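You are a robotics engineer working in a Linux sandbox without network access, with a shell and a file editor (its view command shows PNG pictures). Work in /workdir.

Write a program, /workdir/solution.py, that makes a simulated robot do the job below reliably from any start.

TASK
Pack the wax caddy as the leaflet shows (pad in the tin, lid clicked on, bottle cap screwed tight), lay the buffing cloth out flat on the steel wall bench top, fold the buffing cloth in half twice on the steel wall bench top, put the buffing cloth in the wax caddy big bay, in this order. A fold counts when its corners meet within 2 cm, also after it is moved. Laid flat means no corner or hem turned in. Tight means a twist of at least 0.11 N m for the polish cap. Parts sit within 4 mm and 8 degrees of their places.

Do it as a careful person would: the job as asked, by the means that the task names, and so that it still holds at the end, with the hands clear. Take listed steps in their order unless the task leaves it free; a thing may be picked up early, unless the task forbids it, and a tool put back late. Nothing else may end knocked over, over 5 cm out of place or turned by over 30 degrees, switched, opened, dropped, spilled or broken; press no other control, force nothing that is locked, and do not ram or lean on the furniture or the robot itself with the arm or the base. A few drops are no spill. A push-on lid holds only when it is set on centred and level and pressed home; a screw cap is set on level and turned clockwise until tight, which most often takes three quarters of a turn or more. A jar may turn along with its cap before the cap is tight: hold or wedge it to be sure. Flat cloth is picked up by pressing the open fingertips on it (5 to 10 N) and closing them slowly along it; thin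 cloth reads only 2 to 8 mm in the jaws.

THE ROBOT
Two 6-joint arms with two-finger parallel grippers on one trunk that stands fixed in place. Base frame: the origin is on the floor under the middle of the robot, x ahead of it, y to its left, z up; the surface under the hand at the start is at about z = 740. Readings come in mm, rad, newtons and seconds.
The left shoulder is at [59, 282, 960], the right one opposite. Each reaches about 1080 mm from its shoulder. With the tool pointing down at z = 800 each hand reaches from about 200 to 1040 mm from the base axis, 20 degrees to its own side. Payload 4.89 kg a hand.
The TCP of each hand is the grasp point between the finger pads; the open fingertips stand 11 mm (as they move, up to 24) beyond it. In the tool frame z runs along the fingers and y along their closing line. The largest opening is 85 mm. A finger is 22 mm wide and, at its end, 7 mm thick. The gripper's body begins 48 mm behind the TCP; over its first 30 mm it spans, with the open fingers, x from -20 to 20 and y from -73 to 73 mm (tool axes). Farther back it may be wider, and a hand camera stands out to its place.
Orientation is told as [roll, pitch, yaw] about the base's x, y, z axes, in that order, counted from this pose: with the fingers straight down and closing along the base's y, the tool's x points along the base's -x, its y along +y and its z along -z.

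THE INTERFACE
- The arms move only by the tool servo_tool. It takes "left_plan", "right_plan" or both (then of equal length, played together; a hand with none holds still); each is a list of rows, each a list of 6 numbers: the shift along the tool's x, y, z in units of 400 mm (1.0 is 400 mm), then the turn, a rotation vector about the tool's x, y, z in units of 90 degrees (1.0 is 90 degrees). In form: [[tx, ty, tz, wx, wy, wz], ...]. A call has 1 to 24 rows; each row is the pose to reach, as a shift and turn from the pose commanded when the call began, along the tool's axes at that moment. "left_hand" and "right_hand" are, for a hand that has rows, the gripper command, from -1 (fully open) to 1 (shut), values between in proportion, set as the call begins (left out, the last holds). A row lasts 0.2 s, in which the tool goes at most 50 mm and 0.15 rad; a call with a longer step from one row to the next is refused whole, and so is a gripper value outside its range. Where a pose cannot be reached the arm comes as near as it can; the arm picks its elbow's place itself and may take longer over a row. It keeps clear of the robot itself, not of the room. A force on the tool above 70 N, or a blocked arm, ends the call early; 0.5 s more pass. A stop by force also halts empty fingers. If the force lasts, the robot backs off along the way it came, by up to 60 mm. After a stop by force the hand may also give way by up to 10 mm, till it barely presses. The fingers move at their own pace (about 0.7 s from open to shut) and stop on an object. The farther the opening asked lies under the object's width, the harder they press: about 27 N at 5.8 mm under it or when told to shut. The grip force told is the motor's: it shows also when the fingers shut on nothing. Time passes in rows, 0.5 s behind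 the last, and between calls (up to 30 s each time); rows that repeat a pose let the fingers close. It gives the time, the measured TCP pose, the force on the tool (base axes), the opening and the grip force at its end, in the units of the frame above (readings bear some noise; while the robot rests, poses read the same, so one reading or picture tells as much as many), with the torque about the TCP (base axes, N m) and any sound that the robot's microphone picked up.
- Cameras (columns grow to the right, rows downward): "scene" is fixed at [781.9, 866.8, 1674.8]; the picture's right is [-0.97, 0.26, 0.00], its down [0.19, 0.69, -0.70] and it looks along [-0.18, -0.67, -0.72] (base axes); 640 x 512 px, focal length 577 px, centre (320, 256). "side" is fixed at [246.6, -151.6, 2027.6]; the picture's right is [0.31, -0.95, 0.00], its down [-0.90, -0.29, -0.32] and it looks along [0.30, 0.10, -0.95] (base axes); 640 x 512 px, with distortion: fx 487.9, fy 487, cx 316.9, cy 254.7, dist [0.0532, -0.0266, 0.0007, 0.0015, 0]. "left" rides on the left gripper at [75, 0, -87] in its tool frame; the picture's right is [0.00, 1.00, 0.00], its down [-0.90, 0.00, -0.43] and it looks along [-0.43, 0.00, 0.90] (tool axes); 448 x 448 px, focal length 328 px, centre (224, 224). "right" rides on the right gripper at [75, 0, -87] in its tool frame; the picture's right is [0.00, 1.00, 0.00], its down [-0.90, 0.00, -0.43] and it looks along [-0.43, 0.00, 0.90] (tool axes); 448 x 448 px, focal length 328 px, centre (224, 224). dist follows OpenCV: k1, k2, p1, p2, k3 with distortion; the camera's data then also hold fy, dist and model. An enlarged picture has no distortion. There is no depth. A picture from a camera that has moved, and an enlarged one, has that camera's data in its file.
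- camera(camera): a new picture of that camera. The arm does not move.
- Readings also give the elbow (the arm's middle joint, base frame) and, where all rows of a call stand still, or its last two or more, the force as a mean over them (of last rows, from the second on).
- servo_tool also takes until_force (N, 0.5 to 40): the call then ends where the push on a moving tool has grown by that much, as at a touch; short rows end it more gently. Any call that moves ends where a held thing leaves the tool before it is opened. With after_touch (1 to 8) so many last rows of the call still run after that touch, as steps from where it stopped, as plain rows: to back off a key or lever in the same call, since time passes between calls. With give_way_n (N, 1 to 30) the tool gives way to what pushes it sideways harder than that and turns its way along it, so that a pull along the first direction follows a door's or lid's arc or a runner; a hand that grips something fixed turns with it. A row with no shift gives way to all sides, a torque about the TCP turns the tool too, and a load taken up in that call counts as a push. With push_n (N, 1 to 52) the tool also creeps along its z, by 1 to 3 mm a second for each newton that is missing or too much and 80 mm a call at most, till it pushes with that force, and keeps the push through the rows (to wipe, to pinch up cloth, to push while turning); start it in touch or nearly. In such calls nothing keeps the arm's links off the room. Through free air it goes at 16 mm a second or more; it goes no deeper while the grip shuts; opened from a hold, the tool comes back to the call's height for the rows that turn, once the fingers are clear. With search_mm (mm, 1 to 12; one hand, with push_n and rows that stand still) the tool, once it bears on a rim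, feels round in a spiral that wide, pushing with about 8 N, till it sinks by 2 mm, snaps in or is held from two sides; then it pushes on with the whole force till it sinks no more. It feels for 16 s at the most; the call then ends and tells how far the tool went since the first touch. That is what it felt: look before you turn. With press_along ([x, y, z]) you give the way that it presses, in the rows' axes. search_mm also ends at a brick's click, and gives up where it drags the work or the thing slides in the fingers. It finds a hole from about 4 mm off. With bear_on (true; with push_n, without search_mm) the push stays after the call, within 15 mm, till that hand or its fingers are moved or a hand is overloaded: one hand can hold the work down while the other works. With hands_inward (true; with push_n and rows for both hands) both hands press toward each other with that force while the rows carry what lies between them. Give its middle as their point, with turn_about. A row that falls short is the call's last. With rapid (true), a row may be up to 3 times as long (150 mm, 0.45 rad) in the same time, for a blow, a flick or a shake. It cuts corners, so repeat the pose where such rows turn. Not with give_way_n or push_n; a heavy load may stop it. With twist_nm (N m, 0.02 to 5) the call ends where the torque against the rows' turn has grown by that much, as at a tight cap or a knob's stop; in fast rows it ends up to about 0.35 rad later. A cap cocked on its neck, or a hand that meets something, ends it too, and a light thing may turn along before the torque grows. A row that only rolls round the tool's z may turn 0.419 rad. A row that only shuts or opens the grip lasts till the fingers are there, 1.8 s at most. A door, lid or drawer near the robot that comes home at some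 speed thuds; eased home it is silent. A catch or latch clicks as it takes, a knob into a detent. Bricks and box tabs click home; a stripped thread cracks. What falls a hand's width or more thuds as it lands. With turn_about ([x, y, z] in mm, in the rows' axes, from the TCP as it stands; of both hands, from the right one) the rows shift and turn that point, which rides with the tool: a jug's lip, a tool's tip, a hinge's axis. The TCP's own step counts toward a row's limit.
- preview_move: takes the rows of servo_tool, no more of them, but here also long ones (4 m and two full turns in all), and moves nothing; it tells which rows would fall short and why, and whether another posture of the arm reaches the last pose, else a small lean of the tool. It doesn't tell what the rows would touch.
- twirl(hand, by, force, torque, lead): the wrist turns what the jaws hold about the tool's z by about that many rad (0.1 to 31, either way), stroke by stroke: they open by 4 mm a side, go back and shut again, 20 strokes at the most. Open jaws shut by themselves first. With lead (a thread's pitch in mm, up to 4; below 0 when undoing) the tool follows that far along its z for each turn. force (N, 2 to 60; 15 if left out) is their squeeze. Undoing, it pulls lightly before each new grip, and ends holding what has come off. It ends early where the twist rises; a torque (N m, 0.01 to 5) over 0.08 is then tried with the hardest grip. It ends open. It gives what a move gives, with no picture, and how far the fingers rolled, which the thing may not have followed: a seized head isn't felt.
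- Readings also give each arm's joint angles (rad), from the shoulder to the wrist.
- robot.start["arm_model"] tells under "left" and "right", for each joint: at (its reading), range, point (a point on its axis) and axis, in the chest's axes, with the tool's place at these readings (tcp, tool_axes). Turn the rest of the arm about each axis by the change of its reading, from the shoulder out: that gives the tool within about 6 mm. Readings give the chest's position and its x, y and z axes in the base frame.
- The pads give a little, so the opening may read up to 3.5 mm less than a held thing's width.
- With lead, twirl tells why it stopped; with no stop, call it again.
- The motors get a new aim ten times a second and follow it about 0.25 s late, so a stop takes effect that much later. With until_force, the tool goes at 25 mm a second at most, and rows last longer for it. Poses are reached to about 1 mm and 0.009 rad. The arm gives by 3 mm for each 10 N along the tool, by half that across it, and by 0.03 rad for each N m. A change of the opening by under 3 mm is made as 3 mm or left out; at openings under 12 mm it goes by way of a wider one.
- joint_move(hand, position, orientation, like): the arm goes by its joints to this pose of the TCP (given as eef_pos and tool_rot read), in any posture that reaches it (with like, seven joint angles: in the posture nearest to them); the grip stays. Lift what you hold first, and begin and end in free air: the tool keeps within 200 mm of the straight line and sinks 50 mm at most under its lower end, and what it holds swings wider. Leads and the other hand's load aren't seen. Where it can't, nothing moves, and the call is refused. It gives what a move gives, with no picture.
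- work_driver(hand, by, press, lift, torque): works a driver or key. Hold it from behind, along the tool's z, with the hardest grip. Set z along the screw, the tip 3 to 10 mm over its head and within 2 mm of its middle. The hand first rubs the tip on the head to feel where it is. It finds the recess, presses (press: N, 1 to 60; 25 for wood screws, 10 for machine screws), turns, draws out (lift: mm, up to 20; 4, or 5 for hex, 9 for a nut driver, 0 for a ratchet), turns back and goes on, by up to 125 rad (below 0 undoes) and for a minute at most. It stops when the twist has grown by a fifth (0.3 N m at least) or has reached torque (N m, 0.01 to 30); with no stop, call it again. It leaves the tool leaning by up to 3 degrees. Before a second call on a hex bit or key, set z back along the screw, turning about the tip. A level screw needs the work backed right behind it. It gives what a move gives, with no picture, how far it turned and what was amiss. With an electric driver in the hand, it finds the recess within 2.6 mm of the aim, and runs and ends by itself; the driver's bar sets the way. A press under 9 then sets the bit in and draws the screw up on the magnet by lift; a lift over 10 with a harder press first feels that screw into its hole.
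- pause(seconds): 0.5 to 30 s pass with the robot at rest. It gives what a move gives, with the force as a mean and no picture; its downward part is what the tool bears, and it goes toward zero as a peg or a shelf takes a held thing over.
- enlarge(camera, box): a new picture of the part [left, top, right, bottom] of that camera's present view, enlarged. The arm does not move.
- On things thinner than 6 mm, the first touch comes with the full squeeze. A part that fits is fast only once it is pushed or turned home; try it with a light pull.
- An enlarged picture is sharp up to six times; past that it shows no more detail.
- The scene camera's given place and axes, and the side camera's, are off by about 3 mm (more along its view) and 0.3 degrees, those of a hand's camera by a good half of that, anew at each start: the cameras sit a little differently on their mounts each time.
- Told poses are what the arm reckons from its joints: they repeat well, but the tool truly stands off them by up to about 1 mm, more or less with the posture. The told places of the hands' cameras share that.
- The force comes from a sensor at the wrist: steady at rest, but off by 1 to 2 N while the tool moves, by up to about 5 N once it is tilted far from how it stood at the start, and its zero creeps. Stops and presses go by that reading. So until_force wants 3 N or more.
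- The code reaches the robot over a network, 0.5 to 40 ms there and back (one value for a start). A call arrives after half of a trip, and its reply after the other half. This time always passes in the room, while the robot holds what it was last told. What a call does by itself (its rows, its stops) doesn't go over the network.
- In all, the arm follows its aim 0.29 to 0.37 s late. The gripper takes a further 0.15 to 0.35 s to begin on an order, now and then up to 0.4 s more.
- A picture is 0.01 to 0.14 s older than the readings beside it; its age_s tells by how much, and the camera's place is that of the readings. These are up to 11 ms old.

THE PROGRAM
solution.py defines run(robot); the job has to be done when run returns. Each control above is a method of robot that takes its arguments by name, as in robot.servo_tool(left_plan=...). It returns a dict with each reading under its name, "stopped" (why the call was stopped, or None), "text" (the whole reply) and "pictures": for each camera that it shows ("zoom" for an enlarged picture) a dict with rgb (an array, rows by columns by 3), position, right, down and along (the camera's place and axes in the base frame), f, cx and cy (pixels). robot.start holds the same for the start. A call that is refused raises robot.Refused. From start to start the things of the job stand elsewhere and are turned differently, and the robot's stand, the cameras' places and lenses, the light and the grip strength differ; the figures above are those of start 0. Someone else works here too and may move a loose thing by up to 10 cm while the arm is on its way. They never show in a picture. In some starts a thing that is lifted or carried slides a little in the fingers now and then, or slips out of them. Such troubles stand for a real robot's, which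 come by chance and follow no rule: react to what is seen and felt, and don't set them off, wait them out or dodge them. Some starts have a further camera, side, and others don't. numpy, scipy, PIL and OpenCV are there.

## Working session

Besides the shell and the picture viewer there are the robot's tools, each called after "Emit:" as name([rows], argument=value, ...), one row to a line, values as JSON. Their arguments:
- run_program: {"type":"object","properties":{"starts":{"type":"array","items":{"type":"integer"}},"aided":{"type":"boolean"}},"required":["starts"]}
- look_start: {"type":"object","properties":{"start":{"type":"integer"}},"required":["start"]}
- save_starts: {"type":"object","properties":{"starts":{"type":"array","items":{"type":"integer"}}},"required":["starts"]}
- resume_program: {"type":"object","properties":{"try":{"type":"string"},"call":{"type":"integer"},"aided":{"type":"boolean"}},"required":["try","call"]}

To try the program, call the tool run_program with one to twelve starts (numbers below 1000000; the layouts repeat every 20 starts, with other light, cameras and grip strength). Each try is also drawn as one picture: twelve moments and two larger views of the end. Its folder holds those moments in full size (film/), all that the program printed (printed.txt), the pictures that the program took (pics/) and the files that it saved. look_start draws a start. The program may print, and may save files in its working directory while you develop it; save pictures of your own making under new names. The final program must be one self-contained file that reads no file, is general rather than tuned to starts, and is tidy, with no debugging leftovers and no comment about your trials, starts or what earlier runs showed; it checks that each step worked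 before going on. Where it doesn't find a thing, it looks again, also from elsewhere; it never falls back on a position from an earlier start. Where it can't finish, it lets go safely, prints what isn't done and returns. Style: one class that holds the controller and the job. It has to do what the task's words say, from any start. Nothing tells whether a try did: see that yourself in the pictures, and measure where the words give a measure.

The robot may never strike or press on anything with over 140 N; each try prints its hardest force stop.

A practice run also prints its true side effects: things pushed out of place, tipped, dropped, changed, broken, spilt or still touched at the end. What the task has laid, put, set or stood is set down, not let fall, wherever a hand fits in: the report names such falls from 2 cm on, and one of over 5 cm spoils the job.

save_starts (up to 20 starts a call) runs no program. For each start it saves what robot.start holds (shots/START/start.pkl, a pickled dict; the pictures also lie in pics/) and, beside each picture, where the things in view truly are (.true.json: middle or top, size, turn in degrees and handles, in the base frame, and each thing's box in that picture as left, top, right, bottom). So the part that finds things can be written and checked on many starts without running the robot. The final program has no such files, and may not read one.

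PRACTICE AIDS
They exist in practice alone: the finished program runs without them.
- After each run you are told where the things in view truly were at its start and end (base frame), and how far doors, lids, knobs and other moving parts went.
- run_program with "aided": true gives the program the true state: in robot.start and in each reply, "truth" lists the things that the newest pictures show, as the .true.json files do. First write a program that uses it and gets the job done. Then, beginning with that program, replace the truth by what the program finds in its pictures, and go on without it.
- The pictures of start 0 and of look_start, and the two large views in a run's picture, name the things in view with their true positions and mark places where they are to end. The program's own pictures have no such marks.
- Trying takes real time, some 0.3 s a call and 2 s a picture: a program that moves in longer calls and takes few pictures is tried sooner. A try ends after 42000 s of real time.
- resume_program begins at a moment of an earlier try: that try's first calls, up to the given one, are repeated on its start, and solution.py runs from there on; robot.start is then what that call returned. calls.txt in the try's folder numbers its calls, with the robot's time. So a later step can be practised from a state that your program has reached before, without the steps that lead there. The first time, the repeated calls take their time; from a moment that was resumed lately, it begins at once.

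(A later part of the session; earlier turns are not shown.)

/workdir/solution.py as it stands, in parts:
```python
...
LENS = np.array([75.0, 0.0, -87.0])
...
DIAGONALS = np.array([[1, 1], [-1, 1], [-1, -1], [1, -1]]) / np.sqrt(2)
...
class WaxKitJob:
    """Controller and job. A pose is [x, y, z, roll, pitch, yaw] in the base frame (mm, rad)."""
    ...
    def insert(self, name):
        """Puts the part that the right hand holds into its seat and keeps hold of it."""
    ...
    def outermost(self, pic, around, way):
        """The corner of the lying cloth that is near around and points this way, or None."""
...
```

View /workdir/m1.png

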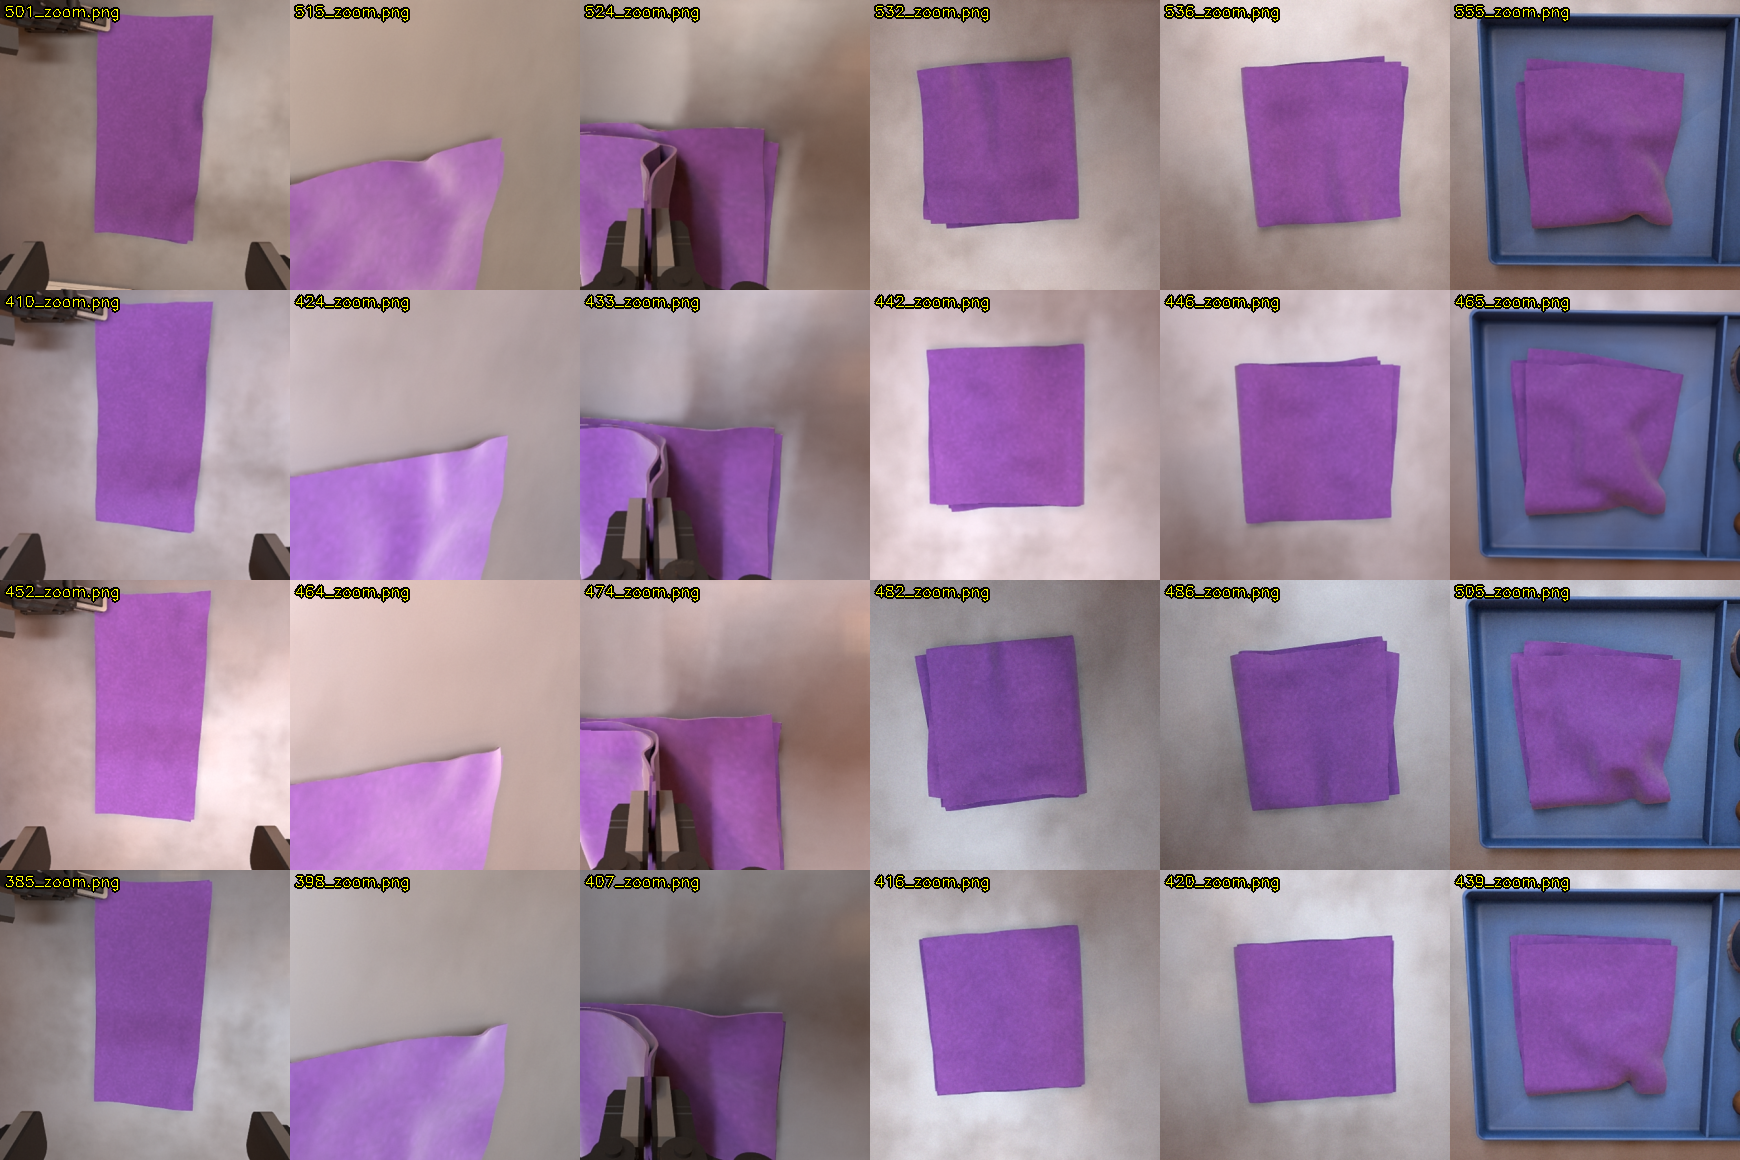

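View /workdir/m2.png

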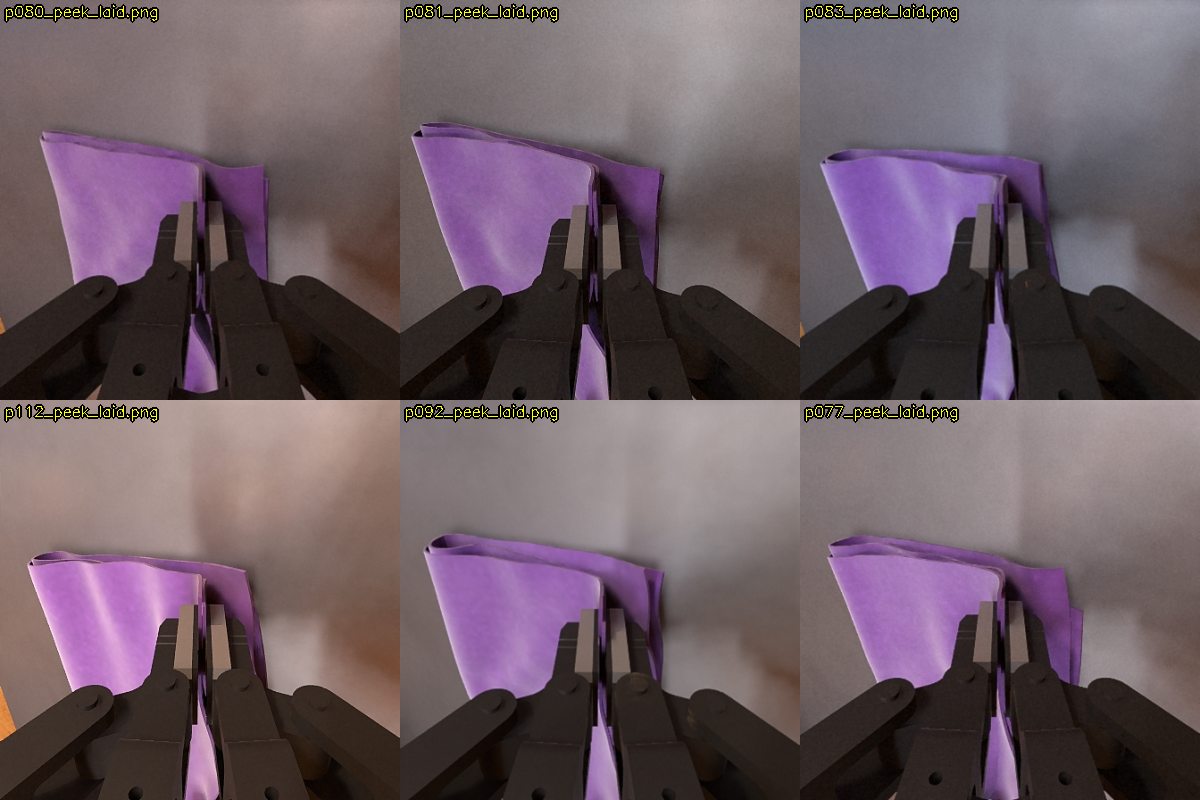

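```bash
cd /workdir; cat > /tmp/fo.py <<'E'
import sys,glob,json,re,cv2,numpy as np
sys.path.insert(0,'/workdir')
from solution import *
np.set_printoptions(precision=1,suppress=True,linewidth=220)
s=WaxKitJob.__new__(WaxKitJob)
def load(f):
    d=json.load(open(f[:-4]+'.json')); p={k:np.array(d[k]) for k in('position','right','down','along','f','cx','cy')}; p['image']=cv2.imread(f)[:,:,::-1].astype(np.float32); p['d']=d; return p
def aim(p):
    h,w=p['image'].shape[:2]; r=p['along']+p['right']*(w/2-p['cx'])/p['f']+p['down']*(h/2-p['cy'])/p['f']; return (p['position']+r*(740-p['position'][2])/r[2])[:2]
def tips(p):
    # tool frame from the camera's axes
    A=np.stack([p['right'],p['down'],p['along']],1); T=np.array([[0,1,0],[-.902,0,-.431],[-.431,0,.902]]).T; R=A@T.T
    return p['position']-R@LENS+24.0*R[:,2]
if __name__=='__main__':
  for st in (153,154,155,156,159,160,161,162,163,158):
    Z=sorted(glob.glob(f'runs/058_start{st}/pics/*zoom.png'))[-10:]; out=[]
    p=load(Z[0]); m=aim(p); far0,near0,hinge=(s.outermost(p,m+np.sign(w)*(148,74),w) for w in DIAGONALS[[0,1,3]])
    print(st,'strip far',far0,'near',near0,'hinge',hinge)
    for f in Z[1:5]:
        p=load(f); a=aim(p); print('    seen',s.outermost(p,a,DIAGONALS[0]),'tips',tips(p),'cam',p['position'])
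E
python3 /tmp/fo.py
```

```text
153 strip far [678.6 124.6] near [384.  123.9] hinge [682.1 -24.8]
    seen None tips [416.6 103.3 823.3] cam [364.2 178.8 920.7]
    seen [635.4 122.9] tips [500.9 101.5 882.6] cam [491.4 177.2 992.7]
    seen None tips [562.3 101.1 851.9] cam [596.2 175.  958.3]
    seen [634.3 123.8] tips [595.4 100.8 802.2] cam [649.5 174.7 899.9]
154 strip far [642.9  92.5] near [344.8  94.6] hinge [643.6 -56.2]
    seen None tips [314.3  73.7 823.5] cam [261.5 149.2 920.7]
    seen [539.  107.4] tips [404.6  78.9 882.4] cam [389.5 153.5 992.6]
    seen None tips [467.2  81.3 851.4] cam [497.4 157.9 957. ]
    seen [536.5 107.6] tips [500.1  82.7 802.8] cam [551.1 159.5 899.9]
155 strip far [679.1 125.8] near [380.3 120.9] hinge [680.5 -24.3]
    seen None tips [417.5 101.4 823.3] cam [365.2 177.1 920.6]
    seen [643.2 116.7] tips [515.1  95.  882.1] cam [507.1 170.1 992.7]
    seen None tips [569.9  94.6 851.5] cam [604.3 169.2 957.3]
    seen [640.4 116.9] tips [603.1  94.4 802.7] cam [659.  167.2 900.2]
156 strip far [652.7 119.9] near [353.2 120.6] hinge [656.2 -30.9]
    seen None tips [330.5 100.3 823.8] cam [277.9 175.8 921.1]
    seen [556.2 113.9] tips [428.9  93.9 881.5] cam [420.3 169.1 992. ]
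    seen None tips [483.5  93.7 851.8] cam [518.3 167.7 957.9]
    seen [556.5 113.5] tips [517.2  91.3 801.7] cam [573.9 163.6 899.1]
159 strip far [676.1 121.4] near [378.  121.4] hinge [675.4 -23.8]
    seen None tips [349.1 100.1 823.3] cam [295.7 175.  920.6]
    seen [568.  115.2] tips [440.7  93.4 882.2] cam [432.7 168.5 992.8]
    seen [566.1 115.5] tips [496.1  92.2 851.3] cam [531.4 166.  957.3]
    seen [565.6 115.6] tips [527.3  92.1 802.7] cam [583.1 165.  900.2]
160 strip far [678.1 127.7] near [380.7 123.5] hinge [684.4 -24.5]
    seen None tips [416.2 102.3 824.1] cam [363.2 177.5 921.4]
    seen [634.1 126.3] tips [500.6 101.2 882.4] cam [490.1 176.2 992.9]
    seen None tips [562.8 101.9 852.2] cam [595.1 177.3 958.1]
    seen [633.9 126.2] tips [596.4 101.6 801.9] cam [650.1 175.7 899.7]
161 strip far [679.8 123. ] near [383.8 125.8] hinge [681.9 -24.3]
    seen None tips [419.3 104.7 822.7] cam [367.  180.4 920. ]
    seen [642.5 118. ] tips [510.2  97.8 882.4] cam [501.5 172.8 993. ]
    seen None tips [569.5  96.4 851. ] cam [606.  169.7 956.9]
    seen [639.8 117.7] tips [602.7  94.5 802.6] cam [658.7 167.5 899.9]
162 strip far [674.7 130. ] near [382.2 127.2] hinge [684.5 -19.4]
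    seen None tips [414.3 106.6 823.2] cam [361.2 181.7 920.5]
    seen [630.2 117.1] tips [499.7  99.2 881.7] cam [492.1 175.1 991.8]
    seen None tips [557.3  96.6 852.1] cam [593.8 170.1 958. ]
    seen [630.7 116.8] tips [592.3  95.1 801.8] cam [649.5 167.2 899.1]
163 strip far [677.5 128.5] near [383.6 127.1] hinge [678.9 -19.5]
    seen None tips [414.9 106.3 823.5] cam [361.9 181.3 921. ]
    seen [634.7 130. ] tips [501.1 105.9 882.7] cam [489.9 181.3 992.8]
    seen None tips [562.9 106.7 851.8] cam [594.6 181.6 958.2]
    seen [636.8 126.9] tips [598.2 104.2 801.9] cam [652.2 178.1 899.6]
158 strip far [675.4 128.5] near [386.4 126.4] hinge [682.4 -20.2]
    seen None tips [377.5 105.  823.1] cam [324.3 180.1 920.4]
    seen [591.3 132.4] tips [459.1 106.4 882.7] cam [447.5 181.5 993. ]
    seen None tips [519.1 108.6 851.3] cam [550.9 183.8 957.5]
    seen [596.  126.6] tips [559.  102.9 802.4] cam [612.5 177.3 900. ]
```

```bash
cd /workdir; cat > /tmp/fo2.py <<'E'
import sys; sys.path.insert(0,'/tmp')
from fo import *
for d in sorted(glob.glob('runs/05[2-6]*')):
    try: L=open(d+'/log.txt').read().split('\n')
    except: continue
    idx=[i for i,l in enumerate(L) if ' laid |' in l and 'fold1' not in l]
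    for i in idx:
        tr=lambda l:np.array(json.loads(re.search(r'\[\[.*\]\]',l).group(0)))
        try:
            fars=[j for j in range(i-12,i) if 'FAR' in L[j]][-4:]
            T=[tr(L[j+1]) for j in fars]+[tr(L[i+1])]; base=T[0][:,2]<770
            G=[l for l in L[i:] if 'GAUGE' in l][:2]; g=np.array(json.loads(re.search(r'\[\[.*?\]\]',G[0]).group(0)),float)
            seen=[np.array(re.search(r'seen \[(.*?)\]',L[j]).group(1).split(),float) for j in fars]
        except Exception as e: continue
        var=[l for l in L[:i] if 'VAR' in l][-1][16:70]
        top=g[~base]-g[base].mean(0)
        print(d[5:],'base x',[round(t[base,0].mean(),1) for t in T],'->',g[base,0].mean(),'| seen-true',np.array([k-t[base,:2].mean(0) for k,t in zip(seen,T)]).ravel(),'| top-base',top[np.argsort(top[:,0]),:2].ravel(),var)
E
python3 /tmp/fo2.py | sed 's/np.float64//g; s/[()]//g' | cut -c1-240
```

```text
056_start100 base x [637.0, 631.0, 632.0, 633.0, 632.5] -> 634.0 | seen-true [-2.6 -0.2 -1.4  1.7 -2.3  2.5 -2.5  2.6] | top-base [-3.  2.  5. -4.] 
056_start101 base x [638.0, 632.0, 632.0, 632.0, 634.0] -> 634.5 | seen-true [-2.4  1.9 -4.   3.1 -4.6  3.2 -4.5  2.6] | top-base [-4.5  1.5  0.5 -2.5] 
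056_start102 base x [644.5, 640.5, 641.5, 641.5, 641.5] -> 642.0 | seen-true [-2.2  0.6 -1.6  2.5 -1.1  2.4 -1.7  2.5] | top-base [-8.   6.5  5.   1.5] 
056_start103 base x [643.0, 634.5, 634.5, 634.5, 633.0] -> 634.0 | seen-true [ 6.  -0.8  2.  -1.5 -0.7 -0.7  1.5 -2.7] | top-base [-5.   2.5  8.  -4.5] 
056_start104 base x [614.5, 611.0, 611.5, 611.5, 611.5] -> 612.5 | seen-true [-1.4 -0.5 -2.7  1.2 -2.4  0.6 -2.3  0. ] | top-base [-9.5  5.5  2.5  1.5] 
056_start105 base x [642.0, 634.0, 634.0, 634.0, 627.0] -> 626.5 | seen-true [10.4  0.   3.8  0.9  2.5  0.3  1.2  0.4] | top-base [ 5.5 -2.  13.5 -5. ] 
056_start107 base x [645.0, 636.0, 636.0, 636.0, 632.0] -> 629.5 | seen-true [13.4 -0.5  5.   0.4  3.   0.5  1.7 -0.1] | top-base [ 7.5 -1.5 13.5 -4.5] 
056_start110 base x [602.5, 595.5, 595.5, 596.5, 597.5] -> 596.5 | seen-true [12.9 -4.3  3.2 -3.1  1.2 -3.7  1.7 -3.6] | top-base [  2.5  -4.5  14.5 -10.5] 
056_start111 base x [625.0, 619.5, 619.5, 619.5, 619.5] -> 623.0 | seen-true [-4.3  7.5 -3.6  7.5 -4.9  9.  -4.8  9.1] | top-base [-12.  11.   3.   4.] 
```

```bash
cd /workdir; ls; wc -l src/*; cat src/70_fold.py
```

```text
__pycache__
chain.py
cv1.py
ear.py
exp.py
exps
fl.py
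lay.py
lg.py
lr.py
m1.png
m2.png
m3.png
mk.sh
mock.py
mock2.py
mock3.py
montage.py
off.py
pics
runs
sf.py
shots
show_truth.py
solution.py
src
st.py
st2.py
start0
t_corner.py
t_fit.py
t_fit2.py
t_flat.py
t_flat2.py
t_survey.py
tf.py
tools.py
v
variants.txt
vg.py
vh.py
vs.py
   62 src/00_head.py
  203 src/10_motion.py
   81 src/20_camera.py
  157 src/30_scene.py
  287 src/40_pack.py
  143 src/50_outline.py
  338 src/60_cloth.py
  168 src/70_fold.py
   29 src/90_main.py
   84 src/dev.py
 1552 total

    # -------------------------------------------------------- folding and stowing

    def fold_across(self, middles):
        """Lifts the cloth at both ends of the crease till its halves hang, and lays them down toward the caddy."""
        near, far = middles[[1, 3]]
        along = self.unit(far - near)
        turn, yaws = self.wrap(self.bearing(along) - QUARTER), (QUARTER, QUARTER)
        ends = far - 12 * along, near + 12 * along
        if not self.pinch({hand: (xy, turn + QUARTER) for hand, xy in zip(HANDS, ends)}, [20]):
            return False
        width = np.linalg.norm(ends[0] - ends[1]) + 1
        last = np.array([min(680, self.leaflet[:, 0].min() - 45) - CLOTH / 2, self.work[1] - 56])
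        while self.span("left", self.leaning(last + (width / 2, 0), TABLE + 14, 0.0, (0, -1), STEEP)) > 785:
            last[1] += 3

        def way(*steps):
            return [(last + (0, back), TABLE + z, -QUARTER, yaws, (0, -1), lean * STEEP) for back, z, lean in steps]
        self.abreast([(np.mean(ends, 0), TABLE + 155, turn, yaws), *way((290, 148, 0))], width, step=25, hold=3)
        self.abreast(way((155, 115, 0.15), (100, 70, 0.45)), width, step=148, turn=0.4, rapid=True)
        self.abreast(way((60, 42, 0.85), (25, 25, 1), (0, 14, 1)), width, step=20)
        self.say("fold1 laid")  # dev
        return True

    def withdraw(self, opening, shifts):
        """Opens the hands, draws them off the cloth by {hand: shift} and raises them."""
        self.stand(dict.fromkeys(shifts, opening))
        self.follow({hand: [self.pose(hand) + [*shift, 0, 0, 0] + [0, 0, up, 0, 0, 0] for up in (0, 80)]
                     for hand, shift in shifts.items()}, step=12)

    def view_strip(self, heel):
        """The near and the far open corner of the once folded cloth, or None if its layers do not cover."""
        middle = heel + (CLOTH / 2, CLOTH / 4)
        self.fly({"left": [self.raised("left", 930), self.eye(middle, 400, (0, 90))]}, {"left": 85})
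        self.note(self.robot.pause(seconds=0.5))
        pic = self.picture("left", [*middle, TABLE], 200)
        far, near, hinge = (self.outermost(pic, middle + np.sign(way) * (CLOTH / 2, CLOTH / 4), way)
                            for way in DIAGONALS[[0, 1, 3]])
        self.log("STRIP heel", heel, "near", near, "far", far, "hinge", hinge); self.report()  # dev
        if any(xy is None for xy in (far, near, hinge)):
            return None
        covered = np.linalg.norm(far - near) < CLOTH + 12 and np.linalg.norm(far - hinge) < CLOTH / 2 + 8
        return (near, far) if covered else None

    def catch_hem(self, heel, corner, entry):
        """While the right hand lifts the strip by its heel, the left one slips a finger under the near hem, entry
        from the crease, runs along that hem to the open corner and shuts on both layers."""
        def left(x, y, z, opening):
            return self.spatula(heel + (x, y), TABLE + z, -QUARTER, (-1, 0), opening)

        def right(x, y, z):
            return self.leaning(heel + (x, y), TABLE + z, 0.0, (0, -1), STEEP)
        x, y = corner - heel
        self.fly({"left": [self.at(heel + (0, 150), 900, -QUARTER)]}, {"left": 76})
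        for *place, opening, lifted, step in (
                (-20, 85, 60, 76, (20, 26, 42), 20), (-14, entry, 8, 76, (20, 26, 42), 20),
                (22, entry, 8, 76, (20, 26, 42), 10), (22, 48, 9, 44, (20, 26, 42), 6),
                (20, 64, 9, 12, (18, 24, 34), 6), (20 + x / 2, 94, 7.4, 12, (16, 21, 26), 10),
                (21 + x, y - 21, 7.4, 12, (15, 19, 22), 10)):
            self.follow({"left": [left(*place, opening)], "right": [right(*lifted)]}, step=step, turn=0.11,
                        grips={"left": opening})
            self.short({"left": left(*place, opening), "right": right(*lifted)})  # dev
            if place[1] == entry or self.PEEK and place[1] < 70: self.peek("at%d_%d" % tuple(place[:2]))  # dev
        self.stand({"left": 0})
        self.peek("caught")  # dev
        return self.holds_cloth(*HANDS) and self.opening("left") > TWO_PLIES[0]

    def swing(self, far, turn, width, *way):
        """Moves the held hem along the strip through steps of (x, z, lean, twist): the place of the left fingertips
        from the far corner, their lean, and the twist of the right hand, which holds the hem nearer to its edge."""
        ahead, aside = self.turned(np.eye(2), turn)
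        paths = {hand: [] for hand in HANDS}
        for x, z, lean, twist in way:
            xy = far + x * ahead - INSET * aside
            paths["left"].append(self.leaning(xy, TABLE + z, turn - QUARTER, ahead, lean))
            paths["right"].append(self.leaning(xy - 9 * np.cos(twist) * ahead - width * aside,
                                               TABLE + z + 9 * np.sin(twist), turn - twist, -aside, STEEP))
        self.follow(paths, step=20, turn=0.11)
        self.short({hand: path[-1] for hand, path in paths.items()})  # dev

    def fold_over(self, far):
        """Draws the strip back from the leaflet and lays the held hem over onto the far one, which the left camera
        keeps in sight; gives the middle of the folded cloth."""
        y = self.fingertips("left")[1]
        width = y - self.fingertips("right")[1]
        far = np.array([min(far[0] - 40, self.leaflet[:, 0].min() - 150), y + INSET])
        near = far - (CLOTH - 10, 0)
        self.swing(far, 0.0, width, (-258, 50, -0.4, 0.6), (-222, 83, -0.5, 0.87))
        for step in ((-137, 141, -0.1, QUARTER), (-70, 111, 0.3, 2.0), (-36, 62, 0.5, 2.35), (-16, 15, 0.6, 2.7)):
            self.note(self.robot.pause(seconds=0.5))
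            seen = self.outermost(self.picture("left", [*far, TABLE], 70), far, DIAGONALS[0])
            self.log("FAR expected", far, "seen", seen, "tips", self.fingertips("left")); self.report()  # dev
            far = far if seen is None else seen - 2
            self.swing(far, self.bearing(far - near), width, step)
        self.peek("laid")  # dev
        self.withdraw(15, {"left": (26, 0, 10), "right": (0, -22, 16)})
        return far - CLOTH / 4

    def fold_twice(self):
        """Folds the flat cloth; gives the middles of its sides, or None if a fold does not measure right."""
        for _ in range(4):
            middles, size = self.gauge("left", self.cloth.mean(0), 210)
            if size.min() < CLOTH - 20:
                return None
            if self.fold_across(middles):
                break
        else:
            return None
        heel, back_off = self.fingertips("right")[:2] - (12, 18), (0, -17, 14)
        held = self.holds_cloth(*HANDS)
        self.withdraw(24, {"left": back_off})
        for entry in (30, 20):
            corners = self.view_strip(heel) if held else None
            if corners is None:
                break
            if self.catch_hem(heel, corners[0], entry):
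                middles, size = self.gauge("right", self.fold_over(corners[1]), 140)
                print(f"The folded cloth measures {size[0]:.0f} by {size[1]:.0f} mm.")
                return middles if np.abs(size - CLOTH / 2 - 2).max() < 10.5 else None
            self.withdraw(24, {"left": (-30, 0, 15)})
            held = self.holds_cloth("right")
        self.withdraw(24, {"right": back_off})
        return None

    def stow(self, middles, heel):
        """Takes the folded cloth by the corner where all its layers join, the one nearest to heel, and draws it
        cornerwise over the caddy's rim into the bay; gives where that corner then is."""
        centre = middles.mean(0)
        heel = min(middles + np.roll(middles, 1, 0) - centre, key=lambda xy: np.linalg.norm(xy - heel))
        ahead, forward = self.unit(heel - centre), DIAGONALS[3]
        depth, opening = 23, 56
        start, end = heel - depth * ahead, self.caddy["bay"] + (98 - depth) * forward
        if not self.pinch({"right": (start, self.bearing(-ahead))}, [15], opening=opening):
            return heel
        self.report()  # dev
        turns = [start, end - np.clip((end - start) @ forward, 0, 330) * forward, end]
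        tail, way = centre, [self.leaning(start, TABLE + 20, self.bearing(-ahead))]
        for first, second in zip(turns, turns[1:]):
            for xy in np.linspace(first, second, int(np.linalg.norm(second - first) / 20) + 2)[1:]:
                tail = xy + 70 * self.unit(tail - xy)
                z = np.interp(np.linalg.norm(xy - end), (0, 60, 260, 330), (760, 800, 800, 760))
                way.append(self.leaning(xy, z, self.bearing(tail - xy)))
        self.move("right", *way, self.leaning(end, 750, way[-1][5]), step=25)
        self.say("in bay", ["right"]); self.report()  # dev
        heel = self.pose("right")[:2] + depth * forward
        self.unpinch(["right"], opening)
        return heel

    def fold_cloth(self):
        """Lays the cloth flat and folds it, anew if a fold goes wrong; gives the middles of its sides."""
        self.work = np.array([min(760, self.leaflet[:, 0].min() - 45) - 195, max(self.caddy["bay"][1] + 380, 10)])
        while True:
            self.flatten()
            middles = self.fold_twice()
            if middles is not None:
                return middles
            print("The folds did not come out right; the cloth is laid flat again.")

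    def stow_cloth(self, middles):
        heel = middles.mean(0) - 100
        for _ in range(3):
            heel = self.stow(middles, heel)
            middles, size = self.gauge("right", self.spot_cloth("right", heel, 310)[1], 140)
            if middles is None or size.max() > 180:
                break
            if np.abs(self.cloth - self.caddy["bay"]).max() < 108:
                return
        raise Unfinished("the cloth does not lie folded in the bay")
```

```bash
cd /workdir; cat src/40_pack.py; cat src/00_head.py; cat src/90_main.py
```

```text
    # ------------------------------------------------------------ handling parts

    def obstacles(self, skip=None):
        """Upright cylinders (x, y, radius, top) round what stands on the bench."""
        found = [[*xy, PARTS[name].width / 2, TABLE + PARTS[name].height]
                 for name, xy in self.loose.items() if name != skip]
        found += [[*self.caddy[part.well], part.width / 2, part.seat + part.height]
                  for part in map(PARTS.get, self.packed)]
        found += [[*xy, 8, TABLE + 35] for xy in self.cloth[::8] if skip != "cloth"]
        found += [[*(self.caddy["bay"] + (x, y)), 8, 770]
                  for x in range(-105, 186, 29) for y in range(-105, 106, 21) if abs(x) > 104 or abs(y) > 104]
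        back = self.turned(self.unit(self.leaflet[1] - self.leaflet[0]), -QUARTER)
        found += [[*(foot + back * depth), 8, TABLE + 20 + depth * 2.75]
                  for foot in np.linspace(*self.leaflet, 30) for depth in range(0, 100, 12)]
        return np.array(found)

    def gaps(self, pose, opening, obstacles, load=None):
        """The level and the upright gaps between the parts of an upright hand and the obstacles."""
        hand = [[0, 0, 42, 48], [-80, 0, 28, 62], [42, 0, 22, 62], [0, 0, 65, 150]]
        for side in (-1, 1):
            hand += [[0, side * (opening / 2 + 2), 11, -24], [0, side * (opening / 2 + 13), 14, 12],
                     [0, side * (40 + opening / 6), 20, 35]]
        if load:
            hand.append([0, 0, PARTS[load].width / 2, -self.grip_height(load, 0)])
        hand = np.array(hand, float)
        apart = np.linalg.norm(pose[:2] + self.turned(hand[:, None, :2], pose[5]) - obstacles[:, :2], axis=2)
        return apart - hand[:, 2:3] - obstacles[:, 2], pose[2] + hand[:, 3:] - obstacles[:, 3]

    def free_pose(self, hand, pose_at, opening, skip, wish):
        """Of the poses that pose_at gives for each yaw, one that is clear, in reach and near the wished yaw."""
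        obstacles = self.obstacles(skip)

        def merit(pose):
            return (min(25, np.maximum(*self.gaps(pose, opening, obstacles)).min()) - 3 * abs(pose[5] - wish)
                    - max(0, self.stretch(hand, pose) - REACH - 30)
                    - 100 * max(0, abs(pose[5] - self.heading(hand, pose)) - 2.6))
        return max((pose_at(yaw) for yaw in np.radians(np.arange(-135, 136, 15))), key=merit)

    def holds(self, hand, name):
        return abs(self.opening(hand) - PARTS[name].width + 2) < 4.5

    def grip_height(self, name, foot):
        return foot + PARTS[name].bite + self.tip(PARTS[name].width)

    def pick(self, hand, name):
        """Takes a part from where it was last seen; False if it is not there or not held."""
        part = PARTS[name]
        top, opening = TABLE + part.height, part.width + 16
        wish = -QUARTER if hand == "right" else self.heading(hand, self.loose[name])
        view = self.free_pose(hand, lambda yaw: self.overhead(self.loose[name], top, yaw), opening, name, wish)
        self.travel(hand, view, opening)
        xy = self.centre(hand, name, self.loose[name], top)
        if xy is None:
            return False
        self.loose[name] = xy
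        height = self.grip_height(name, TABLE)
        grasp = self.free_pose(hand, lambda yaw: self.at(xy, height, yaw), opening, name, view[5])
        self.move(hand, self.at(xy, view[2], grasp[5]), self.at(xy, top + 15 + self.tip(opening), grasp[5]), hold=1)
        z = top - CIRCLES[name][2]
        if self.fit_circle(self.picture(hand, [*xy, z], 52), name, xy, z) is None:
            return False
        self.move(hand, grasp, step=5, until_force=5)
        if self.pose(hand)[2] > grasp[2] + 5:
            return False
        self.stand({hand: 0})
        self.say("gripped " + name + self.in_hand(hand, name), [hand])  # dev
        if self.holds(hand, name):
            self.move(hand, self.raised(hand, grasp[2] + 14), step=10)
        else:
            self.stand({hand: opening})
        return self.holds(hand, name)

    def carry(self, hand, name, goal):
        """Brings the held part to the goal, no higher than what is in the way asks; False if it is lost."""
        corners = [self.pose(hand), *self.detour(hand, goal, 0)]
        path = np.array([row for start, end in zip(corners, corners[1:])
                         for row in [start, *self.between({hand: start}, {hand: end}, 30, 0.3)[hand][:-1]]] + [goal])
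        obstacles = self.obstacles(name)
        needed = []
        for pose in path:
            level, upright = self.gaps(self.at(pose, 0, pose[5]), PARTS[name].width, obstacles, name)
            needed.append(np.max(18 - upright[level < 18], initial=self.grip_height(name, TABLE + 14)))
        needed[-1] = max(needed[-1], goal[2])
        rows = np.arange(len(path))
        path[:, 2] = (np.array(needed) - 20 * np.maximum(0, np.abs(rows - rows[:, None]) - 1)).max(1)
        reply = self.move(hand, *path, goal, step=40, turn=0.32, hold=1, rapid=True, slips=0)
        self.say("carried %s top %d" % (name, path[:, 2].max()), [hand])  # dev
        self.loose[name] = self.pose(hand)[:2]
        return self.holds(hand, name) and not reply["stopped"]

    def lower(self, hand, pose):
        """Sinks gently toward the pose till the held part bears; tells how far above the pose that is."""
        self.move(hand, pose - [0, 0, 3, 0, 0, 0], step=2.5, until_force=4)
        self.say("lowered gap %.1f" % (self.pose(hand)[2] - pose[2]), [hand])  # dev
        return self.pose(hand)[2] - pose[2]

    def let_go(self, hand, name, margin=6):
        """Takes the load off the held part, opens a little and rises."""
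        load = self.force(hand)[2]
        if load > 6:
            self.move(hand, self.pose(hand) + [0, 0, 0.3 * (load - 3), 0, 0, 0])
        self.stand({hand: PARTS[name].width + margin})
        self.move(hand, self.pose(hand) + [0, 0, PARTS[name].height - PARTS[name].bite + 12, 0, 0, 0], step=15)

    def free_spot(self, name):
        """A clear place on the bench that both hands reach."""
        obstacles = self.obstacles(name)

        def merit(xy):
            gap = (np.linalg.norm(obstacles[:, :2] - xy, axis=1) - obstacles[:, 2]).min()
            return (min(gap, 115) - 0.05 * np.linalg.norm(xy - self.loose[name]) - max(0, 340 - xy[0])
                    - sum(max(0, self.stretch(hand, xy) - REACH + 110) for hand in HANDS))
        return max(self.caddy["bay"] + self.grid((-270, 215), (60, 520), 15).reshape(-1, 2), key=merit)

    def set_down(self, hand, name):
        """Stands the held part on a clear place of the bench."""
        spot = self.free_spot(name)
        rest = self.free_pose(hand, lambda yaw: self.at(spot, self.grip_height(name, TABLE), yaw),
                              PARTS[name].width + 10, name, self.pose(hand)[5])
        if self.carry(hand, name, rest + [0, 0, 16, 0, 0, 0]):
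            self.lower(hand, rest)
            self.let_go(hand, name, 10)
        elif self.holds(hand, name):
            raise Unfinished(f"the hand was stopped while it carried the {name}")
        else:
            self.look_again(hand, name)

    def uncover(self, xy):
        """Draws the cloth a little away from a point."""
        middle = self.cloth.mean(0)
        away = self.unit(middle - xy)
        yaw = self.wrap(self.bearing(away), np.pi)
        self.park("right")
        if self.pinch({"left": (middle + 15 * away, yaw)}, [20]):
            self.move("left", self.raised("left", 785), self.at(middle + 80 * away, 785, yaw), step=15)
            self.stand({"left": 45})
        self.move("left", self.raised("left", 880))

    def fetch(self, name):
        """Ends with the part in the right hand; the left one brings it nearer if need be."""
        pulls = 0
        for _ in range(10):
            if name not in self.loose:
                self.survey([name])
            xy = self.loose.get(name, self.cloth.mean(0) - 100)
            covered = np.linalg.norm(self.cloth - xy, axis=1).min() < PARTS[name].width / 2 + 2
            if pulls < 2 and (covered or name not in self.loose):
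                self.log("uncover", name, xy)  # dev
                self.uncover(xy)
                self.loose.pop(name, None)
                pulls += 1
            if name not in self.loose:
                continue
            hand = "right" if self.stretch("right", xy) < REACH else "left"
            self.park(OTHER[hand])
            if not self.pick(hand, name):
                self.look_again(hand, name)
            elif hand == "left":
                self.set_down(hand, name)
            else:
                return
        raise Unfinished(f"the {name} could not be found or picked up")

    # ------------------------------------------------------------------- packing

    def sag(self, name):
        """How far the held part has slid down (or up) in the fingers, felt on the floor of the bay."""
        floor = self.at(self.caddy["bay"], self.grip_height(name, 744), self.pose("right")[5])
        if not self.carry("right", name, floor + [0, 0, 18, 0, 0, 0]):
            return 0.0
        sag = self.lower("right", floor)
        self.move("right", self.pose("right") + [0, 0, 25, 0, 0, 0], step=15)
        return sag

    def insert(self, name):
        """Puts the part that the right hand holds into its seat and keeps hold of it."""
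        part = PARTS[name]
        below = {"pad": "tin", "lid": "filled tin", "cap": "bottle"}.get(name, part.well)
        depth = part.mouth - part.seat
        sag = self.sag(name) if name in ("lid", "cap") else 0
        seated = {"lid": 3, "cap": 1}.get(name, max(9, depth - 3.5))
        for _ in range(2):
            if not (self.holds("right", name)
                    and self.carry("right", name, self.overhead(self.caddy[part.well], part.mouth, -QUARTER))):
                return False
            xy = self.centre("right", below, self.caddy[part.well], part.mouth)
            if xy is None:
                return False
            self.shift_caddy(xy - self.caddy[part.well])
            seat = self.at(xy, self.grip_height(name, part.seat) + sag, part.yaw)
            view = self.pose("right")
            self.move("right", self.at(view, view[2], part.yaw), self.at(xy, view[2], part.yaw),
                      seat + [0, 0, depth + 14, 0, 0, 0], step=30, turn=0.3, hold=1, rapid=True)
            gap = self.lower("right", seat)
            if gap < seated or not self.holds("right", name):
                return self.holds("right", name)
            self.play({"right": [self.pose("right")] * 2}, push_n=10, search_mm=4)
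            self.say("searched gap %.1f" % (self.pose("right")[2] - seat[2]), ["right"])  # dev
            if self.pose("right")[2] - seat[2] < min(max(gap - depth + 5, 3), seated):
                return self.holds("right", name)
            if name == "cap":
                self.move("right", self.pose("right") + [0, 0, 1, 0, 0, 0.2])
            self.move("right", self.raised("right", seat[2] + depth + 20), step=8)
        return False

    def sits(self, name):
        """Tells whether the part is seen in its place."""
        part = PARTS[name]
        top = part.seat + part.height
        aside = self.at(self.caddy[part.well] - (0, 65), 880, self.pose("right")[5])
        self.fly({"right": [self.raised("right", 880), aside, self.overhead(self.caddy[part.well], top, -QUARTER)]})
        xy = self.centre("right", name, self.caddy[part.well], top)
        return xy is not None and np.linalg.norm(xy - self.caddy[part.well]) < 7

    def pack(self, name):
        for _ in range(4):
            self.fetch(name)
            if not self.insert(name):
                if self.holds("right", name):
                    self.set_down("right", name)
                    self.survey([name])
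                else:
                    self.look_again("right", name)
                continue
            if name == "cap":
                self.screw(self.pose("right")[5] - self.heading("right", self.pose("right")) + 2.6, 7)
            self.let_go("right", name)
            if self.sits(name):
                self.packed.append(name)
                del self.loose[name]
                return
            self.look_again("right", name)
        raise Unfinished(f"the {name} would not go into its place")

    def touch_top(self, name, top, yaw):
        """Rests the shut fingertips of the right hand on the top of a packed part."""
        xy, view = self.caddy[PARTS[name].well], self.pose("right")
        self.fly({"right": [self.at(view, max(view[2], top + 45), yaw), self.at(xy, top + 45, yaw)]}, {"right": 0})
        self.move("right", self.at(xy, top + 33, yaw))
        self.move("right", self.at(xy, top + 20, yaw), step=2.5, until_force=4)

    def press_lid(self):
        """Presses the lid till it clicks; a lid that takes the hardest push and lies low is home too."""
        self.touch_top("lid", 800, PARTS["lid"].yaw)
        for push in (30, 48):
            clicked = "heard: snap" in self.stand({"right": 0}, rows=6, push_n=push)["text"]
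            self.say("pressed lid", ["right"])  # dev
            if clicked:
                break
        low = self.pose("right")[2] < 824
        self.move("right", self.raised("right", 860), step=10)
        if not (clicked or low):
            raise Unfinished("the lid did not click on")

    def screw(self, by, push):
        """Turns the pressing right hand clockwise, easing off what pushes it sideways; gives the twist."""
        ease = np.clip(0.15 * self.force("right")[:2], -1.5, 1.5)
        self.move("right", self.pose("right") + [*ease, 0, 0, 0, -by], push_n=push)
        self.log("screwed %.2f" % self.pose("right")[5], self.state["right_wrist_torque"][2], self.force("right"))  # dev
        return self.state["right_wrist_torque"][2]

    def tighten_cap(self):
        """Turns the started cap with the fingertips, whose push keeps the bottle from turning along."""
        for _ in range(3):
            self.touch_top("cap", 841, self.heading("right", self.caddy["middle well"]) + 2.7)
            self.stand({"right": 0}, rows=3, push_n=48)
            twists = [0.0]
            while len(twists) < 14 and sum(twists[-2:]) < 0.36:
                twists.append(self.screw(0.41, 48))
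            self.move("right", self.raised("right", 890), step=10)
            if sum(twists[-2:]) >= 0.36:
                return
        raise Unfinished("the cap did not come tight")

    def pack_caddy(self):
        self.survey(PARTS)
        if not self.calibrate():
            self.survey([])
            self.calibrate()
        for name in PARTS:
            self.pack(name)
            if name == "lid":
                self.press_lid()
            if name == "cap":
                self.tighten_cap()
            print(f"The {name} is packed.")
from collections import namedtuple

import cv2
import numpy as np
from scipy import ndimage
from scipy.optimize import least_squares
from scipy.spatial.transform import Rotation

HANDS = ("left", "right")
OTHER = {"left": "right", "right": "left"}
SIDE = {"left": 1, "right": -1}
ARM_BASE = {"left": np.array([60.0, 420.0]), "right": np.array([60.0, -420.0])}
PARKED = {"left": (400.0, 540.0), "right": (400.0, -390.0)}
SHOULDER = 960.0
REACH = 800.0
DOWN = np.diag([-1.0, 1.0, -1.0])
LENS = np.array([75.0, 0.0, -87.0])
TABLE = 740.0
QUARTER = np.pi / 2

# bite: how high over its foot the fingertips take a part. well, mouth, seat: where it goes,
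# the height at which its foot enters and the height at which it rests. yaw: of the hand there.
Part = namedtuple("Part", "width height bite well mouth seat yaw")
PARTS = {
    "tin": Part(56, 38, 21, "big well", 760, 744, 0.8),
    "pad": Part(44, 16, 6.5, "big well", 782, 778, 0.8),
    "lid": Part(58, 24, 8, "big well", 782, 775.5, 0.8),
    "bottle": Part(38, 89, 40, "middle well", 760, 744, -QUARTER),
    "cap": Part(25, 17, 4, "middle well", 833, 827, 2.55),
    "brush": Part(27, 76, 32, "small well", 760, 744, -QUARTER),
}
# What a thing shows from above: a circle's radius, the colour in it, and its depth under the top.
CIRCLES = {
    "tin": (26, "yellow", 0), "pad": (21.7, "orange", 0), "filled tin": (26, "orange", 0), "lid": (28.5, "dark", 0),
    "bottle": (18.6, "white", 19), "cap": (12.3, "green", 0), "brush": (12.7, "dark", 6),
    "big well": (29, "bluish", 0), "middle well": (20.2, "bluish", 0), "small well": (14.2, "bluish", 0),
}
# Places in the caddy, from its middle, along its long side and to the left of that.
CADDY = {"big well": (110, 67), "middle well": (110, -10.5), "small well": (110, -75), "bay": (-39, 0)}

EDGE = 401.0  # from the middle of the bay to the near edge of the bench

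CLOTH = 297.0
DIAGONALS = np.array([[1, 1], [-1, 1], [-1, -1], [1, -1]]) / np.sqrt(2)
PINCH = 36.0
# The jaws read less than the first with one ply of cloth in them, and more than the second with four.
TWO_PLIES = (2.15, 3.35)
# How far a hand leans when it lays a hem down, and when it runs a finger under one.
STEEP, SLANT = 0.87, 0.8
INSET = 22.5  # from the open corner to the left fingertips that hold the hem for the second fold
ROUNDS = 20  # how often the cloth is looked at and worked before it is given up
# A point of the cloth's outline. legs: the ways along the outline from it, anticlockwise and clockwise.
Corner = namedtuple("Corner", "xy legs inward index doubt")
# One of the four tips of the nearly flat cloth. xy: where it belongs. flaw: how far it falls short or stands up.
Tip = namedtuple("Tip", "xy blunt flaw")
# Where a hand can pinch the outline. onward: the way along it toward the other hand.
Hold = namedtuple("Hold", "xy onward doubt at_corner")


class Unfinished(Exception):
    """A step could not be done."""


    # ------------------------------------------------------------------- the job

    def let_down(self):
        """Lowers whatever a hand still holds till it bears, and opens the hand."""
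        for hand in HANDS:
            if self.state[hand + "_grip_force"] > 2 and self.opening(hand) > 0.7:
                pose = self.pose(hand)
                self.move(hand, self.at(pose, TABLE + 28, pose[5]), step=5, until_force=4)
                self.stand({hand: min(85, self.opening(hand) + 12)})

    def do(self):
        steps = ["pack the caddy", "lay the cloth flat and fold it twice", "put the cloth in the bay"]
        try:
            self.pack_caddy()
            steps.pop(0)
            middles = self.fold_cloth()
            steps.pop(0)
            self.stow_cloth(middles)
            print("The job is done.")
        except (Unfinished, self.robot.Refused) as trouble:
            print(f"Stopped, as {trouble}. Not done: {'; '.join(steps)}.")
            self.let_down()
        for hand in HANDS:
            self.park(hand)


def run(robot):
    WaxKitJob(robot).do()
```

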